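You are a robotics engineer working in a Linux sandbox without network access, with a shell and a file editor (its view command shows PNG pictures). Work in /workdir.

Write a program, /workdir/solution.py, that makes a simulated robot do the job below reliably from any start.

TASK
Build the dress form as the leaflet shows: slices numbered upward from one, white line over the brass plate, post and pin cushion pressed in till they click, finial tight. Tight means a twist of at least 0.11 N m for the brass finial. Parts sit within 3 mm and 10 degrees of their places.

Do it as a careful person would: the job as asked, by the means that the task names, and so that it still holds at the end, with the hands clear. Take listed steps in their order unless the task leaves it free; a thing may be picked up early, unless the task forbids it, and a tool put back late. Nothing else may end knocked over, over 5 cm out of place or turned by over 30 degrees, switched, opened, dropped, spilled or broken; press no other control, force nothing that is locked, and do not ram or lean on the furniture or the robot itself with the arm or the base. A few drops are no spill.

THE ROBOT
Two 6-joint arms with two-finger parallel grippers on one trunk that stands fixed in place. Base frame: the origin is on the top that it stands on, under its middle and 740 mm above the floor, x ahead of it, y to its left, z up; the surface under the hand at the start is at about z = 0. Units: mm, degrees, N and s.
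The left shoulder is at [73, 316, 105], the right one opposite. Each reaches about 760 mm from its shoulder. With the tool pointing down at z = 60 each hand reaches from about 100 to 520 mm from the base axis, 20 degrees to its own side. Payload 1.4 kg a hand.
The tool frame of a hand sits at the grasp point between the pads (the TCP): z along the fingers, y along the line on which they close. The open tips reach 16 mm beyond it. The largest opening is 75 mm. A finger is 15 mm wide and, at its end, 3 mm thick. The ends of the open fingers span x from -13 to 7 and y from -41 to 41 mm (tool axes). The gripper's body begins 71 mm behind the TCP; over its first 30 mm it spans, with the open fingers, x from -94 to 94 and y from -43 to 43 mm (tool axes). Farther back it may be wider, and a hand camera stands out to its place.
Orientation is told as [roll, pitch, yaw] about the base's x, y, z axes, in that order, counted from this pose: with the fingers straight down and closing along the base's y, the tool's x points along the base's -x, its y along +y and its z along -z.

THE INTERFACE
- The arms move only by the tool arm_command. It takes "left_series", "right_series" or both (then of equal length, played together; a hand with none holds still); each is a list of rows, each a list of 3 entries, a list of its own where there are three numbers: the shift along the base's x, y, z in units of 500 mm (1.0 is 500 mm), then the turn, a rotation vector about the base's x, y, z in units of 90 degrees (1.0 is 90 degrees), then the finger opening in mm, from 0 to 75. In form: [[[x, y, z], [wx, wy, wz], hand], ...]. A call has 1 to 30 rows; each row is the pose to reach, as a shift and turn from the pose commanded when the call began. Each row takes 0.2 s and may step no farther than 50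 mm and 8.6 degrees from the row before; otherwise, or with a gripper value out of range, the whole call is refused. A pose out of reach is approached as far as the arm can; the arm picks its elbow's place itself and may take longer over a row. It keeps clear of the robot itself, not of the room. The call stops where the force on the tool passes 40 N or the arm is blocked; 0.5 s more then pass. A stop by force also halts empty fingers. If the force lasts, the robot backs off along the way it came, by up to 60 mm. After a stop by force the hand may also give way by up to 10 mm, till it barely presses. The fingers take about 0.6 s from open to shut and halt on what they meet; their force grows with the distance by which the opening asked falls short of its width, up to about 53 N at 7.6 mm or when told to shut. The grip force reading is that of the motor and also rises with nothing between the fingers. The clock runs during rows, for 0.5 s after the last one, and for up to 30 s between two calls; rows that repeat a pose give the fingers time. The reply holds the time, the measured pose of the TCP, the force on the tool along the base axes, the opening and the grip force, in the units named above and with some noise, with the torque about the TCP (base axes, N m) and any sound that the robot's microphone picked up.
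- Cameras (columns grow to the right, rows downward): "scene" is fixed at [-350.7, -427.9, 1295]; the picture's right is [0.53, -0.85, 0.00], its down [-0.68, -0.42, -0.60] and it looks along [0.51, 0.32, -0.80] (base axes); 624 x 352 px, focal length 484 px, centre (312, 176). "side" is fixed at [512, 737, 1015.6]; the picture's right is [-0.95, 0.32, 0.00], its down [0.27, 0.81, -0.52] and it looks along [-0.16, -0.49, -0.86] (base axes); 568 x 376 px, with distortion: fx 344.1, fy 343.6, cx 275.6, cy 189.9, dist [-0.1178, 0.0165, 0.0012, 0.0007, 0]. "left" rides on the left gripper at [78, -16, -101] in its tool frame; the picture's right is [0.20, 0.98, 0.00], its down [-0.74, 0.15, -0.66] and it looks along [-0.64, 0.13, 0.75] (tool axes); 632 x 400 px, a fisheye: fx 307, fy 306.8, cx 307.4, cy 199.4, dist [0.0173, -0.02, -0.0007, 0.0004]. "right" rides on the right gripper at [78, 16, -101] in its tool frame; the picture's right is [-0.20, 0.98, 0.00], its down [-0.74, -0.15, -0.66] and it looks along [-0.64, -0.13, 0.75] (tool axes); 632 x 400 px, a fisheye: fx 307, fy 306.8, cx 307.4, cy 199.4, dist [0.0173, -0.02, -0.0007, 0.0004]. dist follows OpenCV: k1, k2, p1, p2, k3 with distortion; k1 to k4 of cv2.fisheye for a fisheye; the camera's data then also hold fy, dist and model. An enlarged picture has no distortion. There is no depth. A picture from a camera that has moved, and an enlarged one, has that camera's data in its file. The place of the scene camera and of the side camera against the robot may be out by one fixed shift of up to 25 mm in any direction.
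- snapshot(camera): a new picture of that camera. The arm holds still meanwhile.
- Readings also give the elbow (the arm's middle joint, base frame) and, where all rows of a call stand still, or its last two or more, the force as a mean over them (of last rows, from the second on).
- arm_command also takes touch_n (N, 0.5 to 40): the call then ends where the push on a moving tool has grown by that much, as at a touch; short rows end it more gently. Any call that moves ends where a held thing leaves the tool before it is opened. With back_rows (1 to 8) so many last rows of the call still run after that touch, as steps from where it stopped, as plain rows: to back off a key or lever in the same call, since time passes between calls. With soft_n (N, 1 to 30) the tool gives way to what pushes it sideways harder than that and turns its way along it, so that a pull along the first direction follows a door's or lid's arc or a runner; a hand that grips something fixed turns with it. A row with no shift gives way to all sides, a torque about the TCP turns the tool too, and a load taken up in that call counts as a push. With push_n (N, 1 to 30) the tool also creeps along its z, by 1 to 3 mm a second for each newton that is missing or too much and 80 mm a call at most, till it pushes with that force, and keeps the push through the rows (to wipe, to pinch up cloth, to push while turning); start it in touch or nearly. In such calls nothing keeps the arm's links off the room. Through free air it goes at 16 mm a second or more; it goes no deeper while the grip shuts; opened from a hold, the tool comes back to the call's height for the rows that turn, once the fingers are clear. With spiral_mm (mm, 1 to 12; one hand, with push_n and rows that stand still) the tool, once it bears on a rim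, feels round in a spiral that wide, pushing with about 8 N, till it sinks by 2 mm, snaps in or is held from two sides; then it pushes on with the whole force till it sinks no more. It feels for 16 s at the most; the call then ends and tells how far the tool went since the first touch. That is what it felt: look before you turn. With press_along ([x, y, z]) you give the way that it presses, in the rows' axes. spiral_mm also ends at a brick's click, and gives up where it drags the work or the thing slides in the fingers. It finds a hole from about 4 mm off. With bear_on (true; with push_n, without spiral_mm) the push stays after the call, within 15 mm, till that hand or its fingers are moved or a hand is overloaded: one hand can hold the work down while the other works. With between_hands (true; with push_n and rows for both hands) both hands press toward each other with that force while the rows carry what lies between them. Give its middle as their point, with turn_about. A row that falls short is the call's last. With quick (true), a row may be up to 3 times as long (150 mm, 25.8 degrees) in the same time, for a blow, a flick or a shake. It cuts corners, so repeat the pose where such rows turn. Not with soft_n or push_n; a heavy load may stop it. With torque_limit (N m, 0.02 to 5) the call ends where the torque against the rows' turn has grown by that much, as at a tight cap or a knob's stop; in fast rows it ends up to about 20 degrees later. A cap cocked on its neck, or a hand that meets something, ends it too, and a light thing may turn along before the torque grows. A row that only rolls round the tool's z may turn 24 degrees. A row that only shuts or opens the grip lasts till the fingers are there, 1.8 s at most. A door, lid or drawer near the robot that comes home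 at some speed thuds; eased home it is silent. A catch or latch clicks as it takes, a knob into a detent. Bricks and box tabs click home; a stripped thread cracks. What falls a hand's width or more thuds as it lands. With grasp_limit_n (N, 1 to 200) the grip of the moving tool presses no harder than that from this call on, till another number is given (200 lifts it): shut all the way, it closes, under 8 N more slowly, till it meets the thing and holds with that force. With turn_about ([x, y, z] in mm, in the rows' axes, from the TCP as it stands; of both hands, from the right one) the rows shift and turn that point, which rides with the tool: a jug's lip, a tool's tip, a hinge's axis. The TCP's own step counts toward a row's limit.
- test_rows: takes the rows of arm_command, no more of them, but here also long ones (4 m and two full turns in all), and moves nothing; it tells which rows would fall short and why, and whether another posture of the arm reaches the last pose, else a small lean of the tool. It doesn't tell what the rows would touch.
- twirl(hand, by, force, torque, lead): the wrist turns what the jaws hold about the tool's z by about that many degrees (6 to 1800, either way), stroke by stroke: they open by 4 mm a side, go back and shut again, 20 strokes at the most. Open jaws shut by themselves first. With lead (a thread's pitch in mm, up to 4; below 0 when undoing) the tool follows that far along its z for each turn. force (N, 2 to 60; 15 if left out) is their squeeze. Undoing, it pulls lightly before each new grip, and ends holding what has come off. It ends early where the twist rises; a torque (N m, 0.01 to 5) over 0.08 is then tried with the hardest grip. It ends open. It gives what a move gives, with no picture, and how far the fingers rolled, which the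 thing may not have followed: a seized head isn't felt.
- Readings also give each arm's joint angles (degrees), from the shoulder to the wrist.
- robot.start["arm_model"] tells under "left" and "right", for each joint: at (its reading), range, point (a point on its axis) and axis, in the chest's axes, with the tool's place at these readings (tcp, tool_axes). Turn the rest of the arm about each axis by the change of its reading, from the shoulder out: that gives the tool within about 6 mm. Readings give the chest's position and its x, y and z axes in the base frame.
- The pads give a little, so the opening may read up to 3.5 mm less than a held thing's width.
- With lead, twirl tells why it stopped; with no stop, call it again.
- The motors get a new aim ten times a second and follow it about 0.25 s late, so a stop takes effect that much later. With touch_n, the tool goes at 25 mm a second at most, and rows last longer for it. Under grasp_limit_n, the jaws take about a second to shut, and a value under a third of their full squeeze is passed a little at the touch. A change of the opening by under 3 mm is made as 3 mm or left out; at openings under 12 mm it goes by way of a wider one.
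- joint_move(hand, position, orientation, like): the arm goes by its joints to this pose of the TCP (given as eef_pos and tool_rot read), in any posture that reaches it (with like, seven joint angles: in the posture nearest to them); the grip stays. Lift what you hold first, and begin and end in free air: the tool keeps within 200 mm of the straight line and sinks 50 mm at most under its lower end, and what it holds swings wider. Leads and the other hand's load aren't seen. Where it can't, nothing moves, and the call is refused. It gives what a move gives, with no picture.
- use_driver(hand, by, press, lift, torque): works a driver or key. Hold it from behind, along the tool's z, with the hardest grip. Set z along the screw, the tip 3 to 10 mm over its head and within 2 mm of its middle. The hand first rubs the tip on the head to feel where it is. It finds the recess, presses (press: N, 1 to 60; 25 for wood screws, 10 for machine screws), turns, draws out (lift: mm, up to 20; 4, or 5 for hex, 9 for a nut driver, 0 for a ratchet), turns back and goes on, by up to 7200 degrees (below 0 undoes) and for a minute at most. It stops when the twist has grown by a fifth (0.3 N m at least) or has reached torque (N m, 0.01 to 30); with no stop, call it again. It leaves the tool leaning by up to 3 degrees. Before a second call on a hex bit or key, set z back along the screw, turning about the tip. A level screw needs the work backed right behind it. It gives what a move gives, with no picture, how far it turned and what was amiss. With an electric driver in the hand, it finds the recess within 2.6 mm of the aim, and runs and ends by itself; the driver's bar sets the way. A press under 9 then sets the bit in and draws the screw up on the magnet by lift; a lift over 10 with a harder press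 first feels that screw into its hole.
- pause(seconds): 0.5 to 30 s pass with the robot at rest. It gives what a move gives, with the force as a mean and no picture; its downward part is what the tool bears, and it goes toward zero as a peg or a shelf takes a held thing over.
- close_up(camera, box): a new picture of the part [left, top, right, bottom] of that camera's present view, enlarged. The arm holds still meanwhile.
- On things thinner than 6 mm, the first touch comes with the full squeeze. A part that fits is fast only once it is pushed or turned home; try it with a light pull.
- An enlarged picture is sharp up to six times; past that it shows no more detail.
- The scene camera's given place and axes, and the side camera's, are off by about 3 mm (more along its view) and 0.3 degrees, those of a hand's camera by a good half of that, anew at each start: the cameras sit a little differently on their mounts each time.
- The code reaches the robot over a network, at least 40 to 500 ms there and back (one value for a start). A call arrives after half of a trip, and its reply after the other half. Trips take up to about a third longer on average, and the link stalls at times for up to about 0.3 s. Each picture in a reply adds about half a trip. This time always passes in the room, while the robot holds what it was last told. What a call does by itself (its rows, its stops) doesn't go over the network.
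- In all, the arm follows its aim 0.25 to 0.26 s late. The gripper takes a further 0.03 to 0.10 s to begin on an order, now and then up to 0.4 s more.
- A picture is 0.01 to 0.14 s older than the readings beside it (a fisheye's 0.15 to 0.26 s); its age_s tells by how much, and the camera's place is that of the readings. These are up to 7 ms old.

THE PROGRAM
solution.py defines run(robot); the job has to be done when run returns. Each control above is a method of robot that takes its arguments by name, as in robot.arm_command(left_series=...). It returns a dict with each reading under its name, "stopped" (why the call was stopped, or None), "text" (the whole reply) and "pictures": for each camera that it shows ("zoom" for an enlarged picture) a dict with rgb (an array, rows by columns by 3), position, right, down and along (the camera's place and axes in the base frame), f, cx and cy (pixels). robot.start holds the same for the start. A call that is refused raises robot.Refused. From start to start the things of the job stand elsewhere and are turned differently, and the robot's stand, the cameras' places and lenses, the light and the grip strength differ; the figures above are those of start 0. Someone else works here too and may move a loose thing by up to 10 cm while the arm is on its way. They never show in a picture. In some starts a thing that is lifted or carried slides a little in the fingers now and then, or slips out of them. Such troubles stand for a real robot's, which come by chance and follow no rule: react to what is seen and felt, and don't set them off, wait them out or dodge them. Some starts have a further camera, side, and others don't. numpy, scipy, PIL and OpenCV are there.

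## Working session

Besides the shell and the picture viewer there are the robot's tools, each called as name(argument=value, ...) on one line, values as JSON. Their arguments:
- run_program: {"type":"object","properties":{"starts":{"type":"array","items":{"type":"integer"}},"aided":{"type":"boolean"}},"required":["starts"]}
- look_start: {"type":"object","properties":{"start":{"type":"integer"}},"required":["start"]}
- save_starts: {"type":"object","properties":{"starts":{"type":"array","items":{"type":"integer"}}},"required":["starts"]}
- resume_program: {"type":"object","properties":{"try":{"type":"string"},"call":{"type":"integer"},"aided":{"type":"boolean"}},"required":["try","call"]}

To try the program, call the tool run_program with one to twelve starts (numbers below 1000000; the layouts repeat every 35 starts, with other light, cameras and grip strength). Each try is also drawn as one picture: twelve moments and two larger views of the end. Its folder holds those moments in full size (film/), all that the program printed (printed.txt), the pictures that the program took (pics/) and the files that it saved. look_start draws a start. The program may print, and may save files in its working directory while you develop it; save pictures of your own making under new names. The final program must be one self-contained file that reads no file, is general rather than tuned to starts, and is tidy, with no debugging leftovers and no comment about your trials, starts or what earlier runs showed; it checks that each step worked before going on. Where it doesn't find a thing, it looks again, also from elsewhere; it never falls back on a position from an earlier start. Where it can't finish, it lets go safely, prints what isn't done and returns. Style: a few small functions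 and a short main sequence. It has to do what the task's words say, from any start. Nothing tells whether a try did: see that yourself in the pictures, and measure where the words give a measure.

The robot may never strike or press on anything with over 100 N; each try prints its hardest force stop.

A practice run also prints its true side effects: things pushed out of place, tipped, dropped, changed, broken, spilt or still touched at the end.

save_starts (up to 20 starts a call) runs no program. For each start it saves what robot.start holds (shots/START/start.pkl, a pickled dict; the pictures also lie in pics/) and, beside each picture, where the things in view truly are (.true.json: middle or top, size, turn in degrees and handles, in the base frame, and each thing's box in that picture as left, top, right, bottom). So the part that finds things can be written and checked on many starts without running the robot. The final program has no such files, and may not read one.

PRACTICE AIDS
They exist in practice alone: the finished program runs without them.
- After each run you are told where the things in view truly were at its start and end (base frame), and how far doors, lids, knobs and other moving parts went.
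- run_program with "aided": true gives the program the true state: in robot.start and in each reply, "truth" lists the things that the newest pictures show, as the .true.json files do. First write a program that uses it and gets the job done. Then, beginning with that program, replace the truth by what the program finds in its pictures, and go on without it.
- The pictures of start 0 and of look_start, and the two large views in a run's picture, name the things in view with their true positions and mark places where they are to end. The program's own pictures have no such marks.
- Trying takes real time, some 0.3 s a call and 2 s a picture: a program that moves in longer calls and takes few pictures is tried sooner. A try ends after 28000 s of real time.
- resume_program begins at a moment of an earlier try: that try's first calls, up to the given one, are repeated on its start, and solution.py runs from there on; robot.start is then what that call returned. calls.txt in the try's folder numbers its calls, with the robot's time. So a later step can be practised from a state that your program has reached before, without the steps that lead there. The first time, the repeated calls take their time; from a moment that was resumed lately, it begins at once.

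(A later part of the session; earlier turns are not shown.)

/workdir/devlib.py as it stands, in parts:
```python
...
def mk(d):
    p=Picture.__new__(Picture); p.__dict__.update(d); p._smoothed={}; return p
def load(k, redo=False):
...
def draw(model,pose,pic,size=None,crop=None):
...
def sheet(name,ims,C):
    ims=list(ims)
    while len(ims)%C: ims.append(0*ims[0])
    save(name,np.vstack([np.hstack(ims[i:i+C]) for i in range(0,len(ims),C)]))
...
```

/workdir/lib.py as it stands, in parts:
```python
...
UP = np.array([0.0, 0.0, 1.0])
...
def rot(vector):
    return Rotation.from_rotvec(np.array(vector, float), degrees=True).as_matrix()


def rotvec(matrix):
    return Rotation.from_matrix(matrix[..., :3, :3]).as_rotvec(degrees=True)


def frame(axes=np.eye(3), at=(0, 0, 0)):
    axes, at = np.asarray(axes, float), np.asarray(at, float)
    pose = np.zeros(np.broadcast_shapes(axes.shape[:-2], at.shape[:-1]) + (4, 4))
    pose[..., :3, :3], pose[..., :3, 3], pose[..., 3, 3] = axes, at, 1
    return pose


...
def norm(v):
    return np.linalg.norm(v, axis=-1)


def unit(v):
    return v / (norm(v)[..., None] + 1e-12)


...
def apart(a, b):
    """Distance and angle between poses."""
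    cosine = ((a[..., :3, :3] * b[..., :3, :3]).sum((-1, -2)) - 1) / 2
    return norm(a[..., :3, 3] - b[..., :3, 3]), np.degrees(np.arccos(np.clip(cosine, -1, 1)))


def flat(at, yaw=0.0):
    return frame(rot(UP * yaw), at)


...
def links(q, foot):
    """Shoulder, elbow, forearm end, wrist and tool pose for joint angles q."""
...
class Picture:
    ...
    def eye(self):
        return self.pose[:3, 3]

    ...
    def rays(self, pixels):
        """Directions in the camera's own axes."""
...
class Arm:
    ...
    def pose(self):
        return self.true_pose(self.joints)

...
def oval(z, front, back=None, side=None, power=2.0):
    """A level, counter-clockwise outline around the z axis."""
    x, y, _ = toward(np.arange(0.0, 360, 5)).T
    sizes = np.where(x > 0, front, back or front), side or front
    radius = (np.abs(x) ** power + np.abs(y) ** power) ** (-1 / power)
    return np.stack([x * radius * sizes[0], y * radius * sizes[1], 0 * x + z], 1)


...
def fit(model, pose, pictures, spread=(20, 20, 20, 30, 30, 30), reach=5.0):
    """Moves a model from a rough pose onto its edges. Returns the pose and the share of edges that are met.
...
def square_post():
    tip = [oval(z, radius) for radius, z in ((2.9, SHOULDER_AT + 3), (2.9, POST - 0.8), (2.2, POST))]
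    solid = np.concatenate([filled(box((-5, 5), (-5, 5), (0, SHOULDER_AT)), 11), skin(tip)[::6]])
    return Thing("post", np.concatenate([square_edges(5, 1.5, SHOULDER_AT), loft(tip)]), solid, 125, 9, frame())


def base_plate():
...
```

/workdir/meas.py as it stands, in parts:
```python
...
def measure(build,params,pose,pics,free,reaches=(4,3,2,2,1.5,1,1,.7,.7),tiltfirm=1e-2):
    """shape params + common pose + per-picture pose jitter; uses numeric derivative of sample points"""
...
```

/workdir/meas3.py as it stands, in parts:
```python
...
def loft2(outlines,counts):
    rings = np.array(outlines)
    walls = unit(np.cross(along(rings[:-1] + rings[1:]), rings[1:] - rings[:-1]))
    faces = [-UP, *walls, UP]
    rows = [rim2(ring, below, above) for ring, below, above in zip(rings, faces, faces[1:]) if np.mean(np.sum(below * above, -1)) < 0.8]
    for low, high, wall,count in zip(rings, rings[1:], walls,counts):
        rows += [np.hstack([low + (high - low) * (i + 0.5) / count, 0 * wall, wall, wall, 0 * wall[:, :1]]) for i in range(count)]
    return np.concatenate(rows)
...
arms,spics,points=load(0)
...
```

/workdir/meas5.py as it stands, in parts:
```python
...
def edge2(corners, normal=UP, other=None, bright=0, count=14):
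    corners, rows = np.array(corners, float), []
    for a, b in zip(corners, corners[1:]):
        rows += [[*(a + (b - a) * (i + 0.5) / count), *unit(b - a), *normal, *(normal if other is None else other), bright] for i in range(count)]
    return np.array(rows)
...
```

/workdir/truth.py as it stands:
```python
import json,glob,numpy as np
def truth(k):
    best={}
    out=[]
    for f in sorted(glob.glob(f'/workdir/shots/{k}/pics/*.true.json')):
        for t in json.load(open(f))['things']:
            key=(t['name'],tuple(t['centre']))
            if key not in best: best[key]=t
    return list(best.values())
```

resume_program(try="007_start0", call=65)

```text
start 0: the program ran to its end; ended at 207 s after 53 calls; force stops 0; side effects: none; picture: runs/012_start0/film.png
truly, at the start (base frame, mm): brass collar middle [584.0, 397.0, 5.0], turned -152.0 degrees; turned stem middle [600.0, -292.0, 15.0], turned 14.0 degrees; blue body slice middle [243.0, -68.0, 15.0], turned 54.0 degrees; pink body slice middle [332.0, 273.0, 15.0], turned -9.0 degrees; yellow body slice middle [367.0, -18.0, 15.0], turned 0.0 degrees; green body slice middle [367.0, 396.0, 15.0], turned 0.0 degrees; blue body slice middle [433.0, 593.0, 7.0], turned -63.0 degrees; pink body slice middle [508.0, -137.0, 15.0], turned 161.0 degrees; yellow body slice middle [136.0, 63.0, 7.0], turned 14.0 degrees; green body slice middle [367.0, 495.0, 15.0], turned 180.0 degrees; blue body slice middle [367.0, -120.0, 15.0], turned 0.0 degrees; pink body slice middle [142.0, 191.0, 7.0], turned -175.0 degrees; yellow body slice middle [262.0, -210.0, 15.0], turned 180.0 degrees; green body slice middle [463.0, 122.0, 7.0], turned 22.0 degrees; linen neck middle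 [324.0, -270.0, 14.0], turned 30.0 degrees; neck ring middle [457.0, 344.0, 12.0], turned -170.0 degrees
truly, at the end (base frame, mm): brass collar middle [584.0, 397.0, 5.0], turned -152.0 degrees; turned stem middle [600.0, -292.0, 15.0], turned 14.0 degrees; blue body slice middle [243.0, -68.0, 15.0], turned 54.0 degrees; pink body slice middle [332.0, 273.0, 15.0], turned -9.0 degrees; yellow body slice middle [367.0, -18.0, 15.0], turned 0.0 degrees; green body slice middle [367.0, 396.0, 15.0], turned 0.0 degrees; blue body slice middle [433.0, 593.0, 7.0], turned -63.0 degrees; pink body slice middle [508.0, -137.0, 15.0], turned 161.0 degrees; yellow body slice middle [136.0, 63.0, 7.0], turned 14.0 degrees; green body slice middle [367.0, 495.0, 15.0], turned 180.0 degrees; blue body slice middle [367.0, -120.0, 15.0], turned 0.0 degrees; pink body slice middle [142.0, 191.0, 7.0], turned -175.0 degrees; yellow body slice middle [262.0, -210.0, 15.0], turned 180.0 degrees; green body slice middle [463.0, 122.0, 7.0], turned 22.0 degrees; linen neck middle [324.0, -270.0, 14.0], turned 30.0 degrees; neck ring middle [457.0, 344.0, 12.0], turned -170.0 degrees
45 stopped in row 19 (left hand): the force on the tool changed by as much as was asked; the commanded pose now lies on the row's line, as far along as the tool got
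touch pos [199.3 620.8  15.7] F [0.4 0.4 0.3] T [0.04 0.02 0.  ] gap 75.0 
  lowest [2.3, 7.2, 24.2, 42.5, 51.7, 2.2, 7.1, 24.0, 42.4, 51.6, 57.2, 91.2, 18.7, 26.9]
55 stopped in row 17 (left hand): the force on the tool changed by as much as was asked; the commanded pose now lies on the row's line, as far along as the tool got
touch pos [199.6 619.4  20.1] F [-0.4  0.4  0.9] T [-0.22  0.07 -0.04] gap 75.0 
  lowest [8.4, 11.7, 25.0, 39.5, 46.7, 8.5, 11.8, 25.1, 39.6, 46.8, 51.1, 84.6, -0.8, 6.6]
65 stopped in row 8 (left hand): the force on the tool changed by as much as was asked; the commanded pose now lies on the row's line, as far along as the tool got
touch pos [199.8 619.7  46.5] F [-1.  -0.1  1. ] T [-0.24  0.09 -0.08] gap 75.0 
  lowest [37.1, 38.6, 47.7, 57.7, 62.6, 37.0, 38.5, 47.6, 57.6, 62.6, 65.5, 97.3, -0.8, 7.6]
base [330.79 129.76   9.19] [ 0.44  0.31 -1.49] 0.7900506906881061
at socket pos [326.7 130.1  30.9] F [0.  0.  0.1] T [ 0.02 -0.01  0.02] gap 49.9 
32.0
gripped pos [326.4 129.9  28.8] F [-0.6  1.9  1.8] T [-0.54 -0.25 -0.01] gap 32.0 
None
turn 10 [-0.48  1.29  7.44] pos [321.8 127.2  28.4] F [-2.7  0.5  0.7] T [-0.09 -0.14 -0.35] gap 32.0 
None
turn 20 [-0.54  1.64 16.59] pos [320.1 125.1  27.9] F [ 0.  -0.7  1.5] T [-0.21 -0.23 -0.41] gap 31.8 
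None
turn 30 [-0.55  2.11 26.66] pos [319.3 122.4  27.1] F [-2.  -0.6  0.9] T [-0.08 -0.1  -0.48] gap 32.0 
None
turn 40 [-0.73  1.98 37.01] pos [320.9 122.3  26.5] F [-2.5  0.1  1.5] T [-0.16 -0.17 -0.42] gap 31.8 
None
turn 50 [-0.89  2.11 47.36] pos [322.1 121.   25.9] F [ 0.5 -1.1 -0.5] T [-0.1   0.06 -0.37] gap 32.0 
None
turn 60 [-0.71  1.92 56.95] pos [323.  120.3  25.2] F [-0.2 -1.5  1.2] T [-0.06  0.1  -0.38] gap 32.0 
base [329.78 132.92   8.44] [ 0.36  0.62 55.35] 0.2787154483918734
```

```bash
cd /workdir && export OMP_NUM_THREADS=1 OPENBLAS_NUM_THREADS=1 && cat >> devlib.py <<'E'
def getlog(n):
    f=glob.glob(f'/workdir/runs/{n:03d}_start*/log.pkl')[0]
    return [(t,mk(d),m) for t,d,m in pickle.load(open(f,'rb'))]
E
python3 - <<'E'
from devlib import *
L=getlog(12); print([t for t,_,_ in L])
post=square_post(); T=frame(rot([0, 0, -1.5]) @ rot([90, 0, 0]), (507, 513, 25))
pics=[p for t,p,_ in L if t=='tip']
T,s=fit(post,T,pics,(8,8,3,1,1,1),6); print(T[:3,3],s)
ims=[draw(post,T,p,500) for p in pics]
b=base_plate(); p=L[-1][1]
for r in (5,8,12):
    B,s=fit(b,flat((329.8,130,9),55),[p],(5,5,2,1,1,5),r); print(B[:3,3],rotvec(B),s)
ims.append(draw(b,B,p,500))
sheet('a',ims,3)
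E
```

```text
['tip', 'tip', 'tip', 'base', 'base']
[507.07 510.96  24.93] 0.5290033281531945
[329.92 132.9    8.57] [ 0.18  0.15 55.26] 0.26773789641329065
[329.92 132.91   8.65] [ 0.27  0.11 55.27] 0.25379051494235055
[322.9  122.73  10.62] [ 0.36  0.58 55.12] 0.7198911829571837
```

View /workdir/v/a.png

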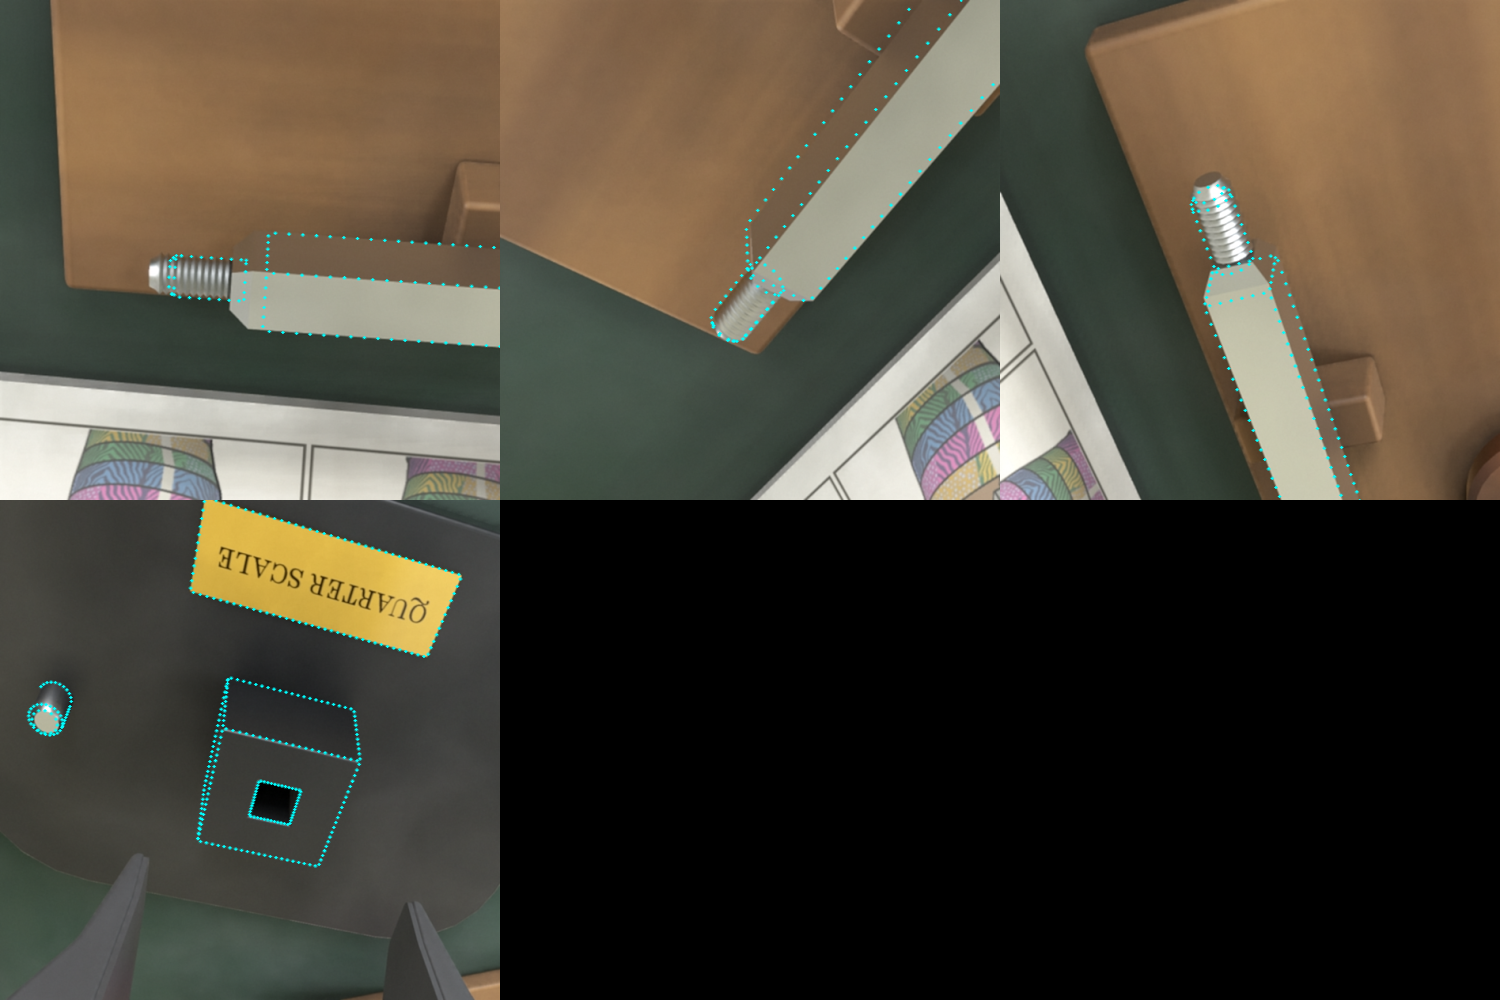

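```bash
cd /workdir && export OMP_NUM_THREADS=1 OPENBLAS_NUM_THREADS=1 && python3 - <<'E'
from meas5 import *
L=getlog(12)
pics=[p for t,p,_ in L if t=='tip']
def sq(h0,z0,h1,z1,n):
    rows=[]
    for a in (0,90,180,270):
        R=rot(UP*a); nn=unit(np.array([z1-z0,0,h0-h1]))
        rows.append(edge2(np.array([(h0,h0,z0),(h1,h1,z1)])@R.T,R@nn,R@rot(UP*90)@nn,count=n))
        rows.append(edge2(np.array([(h1,-h1,z1),(h1,h1,z1)])@R.T,R@nn,R@nn,count=8))
    return np.concatenate(rows)
def tip(p):
    a,b,h,r,c,r2=p
    return M(np.concatenate([sq(5,-60,5,-a,30),sq(5,-a,h,-b,3),loft2([oval(z,rr)[::2] for rr,z in ((r,-b+1),(r,-c),(r2,0))],[8,1])[36:]]))
T=frame(rot([0, 0, -1.5]) @ rot([90, 0, 0]), (507.07,510.96-3,24.93))@frame(at=UP*258)
p,T,Ts=measure(tip,[15,12,3,2.9,1.5,2],T,pics,[1]*6,(2,2,1.5,1,1,.7,.7))
print(p,T[:3,3])
ims=[draw(tip(p),t,q,500) for t,q in zip(Ts,pics)]
def foot(p): return M(np.concatenate([sq(5,60,5,p[0],30)*np.r_[[1]*6,[-1]*6,1],sq(5,p[0],p[1],0,3)*np.r_[[1]*6,[-1]*6,1]]))
F=T@frame(at=-UP*258)
p,F,Ts=measure(foot,[1.5,3.5],F,log['foot'],[1,1],(3,2,2,1.5,1,1,.7,.7))
print(p,F[:3,3],norm(F[:3,3]-T[:3,3]))
ims+=[draw(foot(p),t,q,500) for t,q in zip(Ts,log['foot'])]
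sheet('a',ims,3)
E
```

```text
[14.62 11.82  3.14  2.81  1.6   1.79] [502.51 250.09  24.83]
[0.85 3.62] [510.34 508.64  21.85] 258.6768459241797
```

View /workdir/v/a.png

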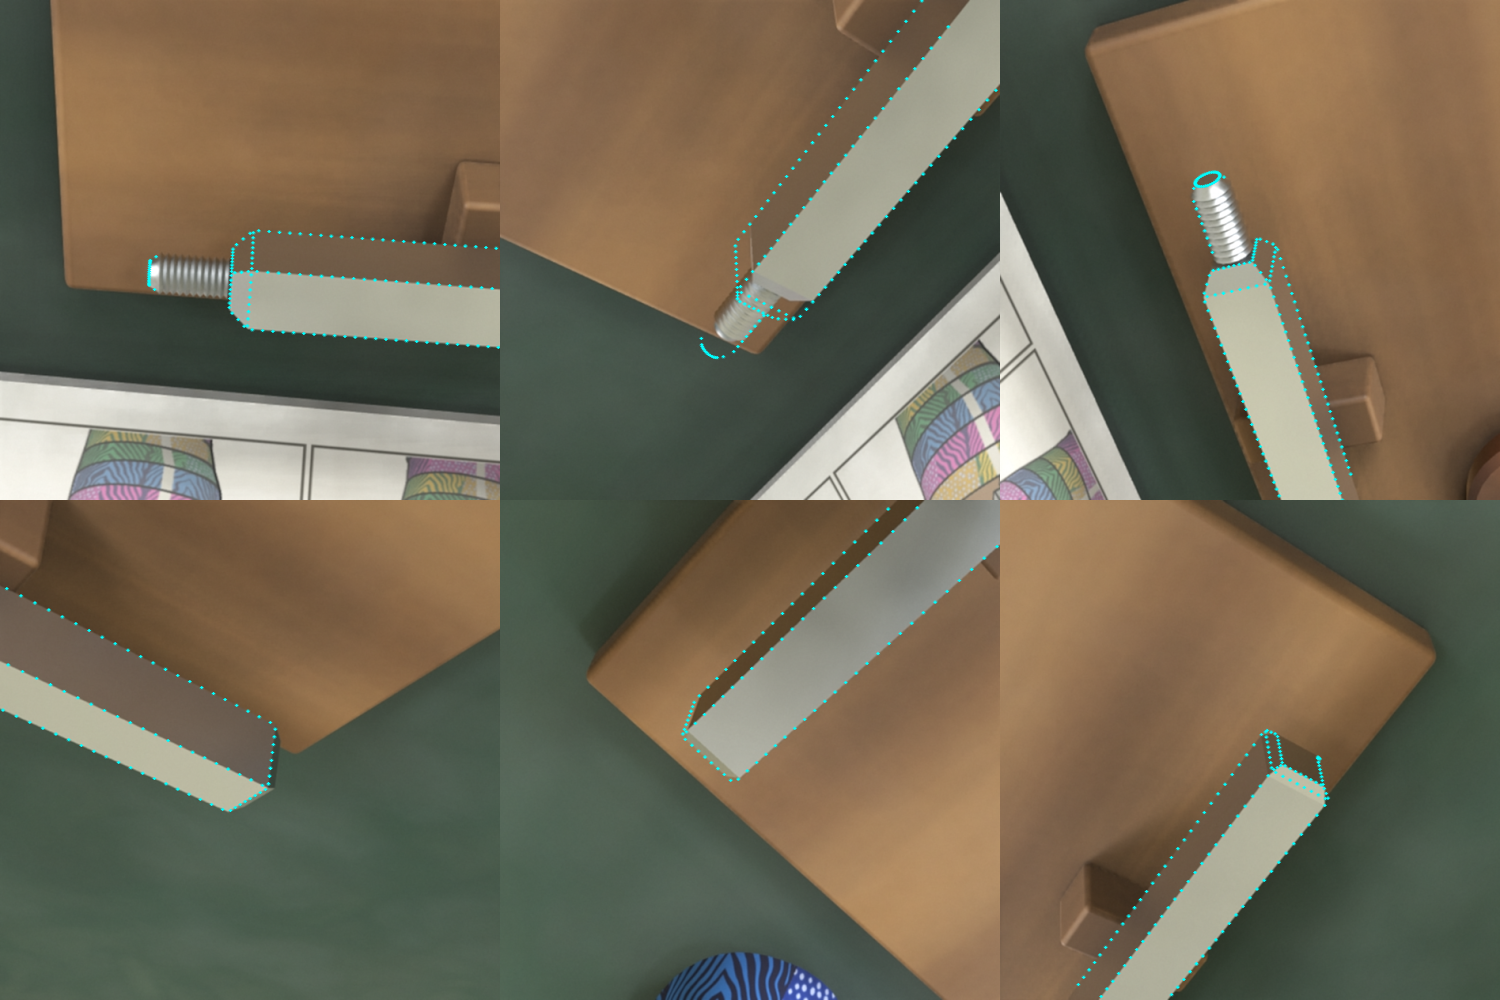

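```bash
cd /workdir && export OMP_NUM_THREADS=1 OPENBLAS_NUM_THREADS=1 && cat runs/012_start0/calls.txt | head -14 | cut -c1-200; ls runs/012_start0/pics | head -20; python3 - <<'E'
from meas5 import *
import json
L=getlog(12)
pics=[p for t,p,_ in L if t=='tip']
a=arms[0]
px=[(149,274),(723,333),(1208,180)]
for p,(u,v) in zip(pics,px):
    u=u%500; pix=(np.array([u,v])+.5)*632/500-.5
    ray=p.pose[:3,:3]@p.rays(pix); t=(24.8-p.eye[2])/ray[2]
    print(p.joints, p.eye, p.eye+t*ray, p.focal,p.centre, apart(links(p.joints,a.foot)[-1]@a.given_mount,p.read_pose)[0])
for f in sorted(glob.glob('runs/012_start0/pics/*.json'))[:8]:
    d=json.load(open(f)); print(f,{k:d[k] for k in d if k in('position','right','along','age_s','f')})
E
```

```text
1 5.1 s arm_command
2 5.1 s snapshot
3 10.3 s arm_command
4 11.7 s arm_command
5 11.7 s snapshot
6 15.6 s arm_command
7 15.6 s snapshot
8 18.4 s arm_command
9 18.5 s snapshot
10 22.3 s arm_command
11 22.4 s snapshot
12 26.6 s arm_command
13 26.6 s snapshot
14 29.2 s arm_command
089_zoom.json
089_zoom.png
091_zoom.json
091_zoom.png
094_zoom.json
094_zoom.png
128_zoom.json
128_zoom.png
146_zoom.json
146_zoom.png
[-3.17 38.08 58.17 77.41 -0.23 -8.38] [390.66 265.92 186.7 ] [502.51 250.08  24.8 ] [1646.8 1646.8] [317.6 816.7] 0.4516747403620176
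[ -2.1   30.99  70.95  70.88 -10.36 -69.02] [433.75 365.87 170.66] [503.   252.94  24.8 ] [1641. 1641.] [335.5 821.2] 0.6920991694423774
[-1.28 34.1  64.3  76.25  6.22 58.2 ] [450.47 174.16 190.43] [502.29 250.55  24.8 ] [1626. 1626.] [311.7 846.3] 0.3887799472042573
runs/012_start0/pics/089_zoom.json {'position': [386.0, 282.2, 193.8], 'right': [-0.0016, 0.9999, -0.0096], 'along': [0.7345, -0.0054, -0.6786], 'f': 1646.8, 'age_s': 0.201}
runs/012_start0/pics/091_zoom.json {'position': [432.0, 380.1, 175.4], 'right': [0.8663, 0.4994, 0.0082], 'along': [0.4058, -0.6942, -0.5944], 'f': 1641.0, 'age_s': 0.207}
runs/012_start0/pics/094_zoom.json {'position': [441.9, 187.0, 191.8], 'right': [-0.9304, 0.3633, -0.0495], 'along': [0.3038, 0.6883, -0.6588], 'f': 1626.0, 'age_s': 0.21}
runs/012_start0/pics/128_zoom.json {'position': [221.5, 132.9, 191.0], 'right': [-0.1416, 0.9898, 0.016], 'along': [0.7461, 0.1174, -0.6554], 'f': 908.0, 'age_s': 0.209}
runs/012_start0/pics/146_zoom.json {'position': [285.6, 41.6, 176.4], 'right': [-0.9223, 0.382, 0.0594], 'along': [0.2614, 0.7295, -0.632], 'f': 893.0, 'age_s': 0.206}
```

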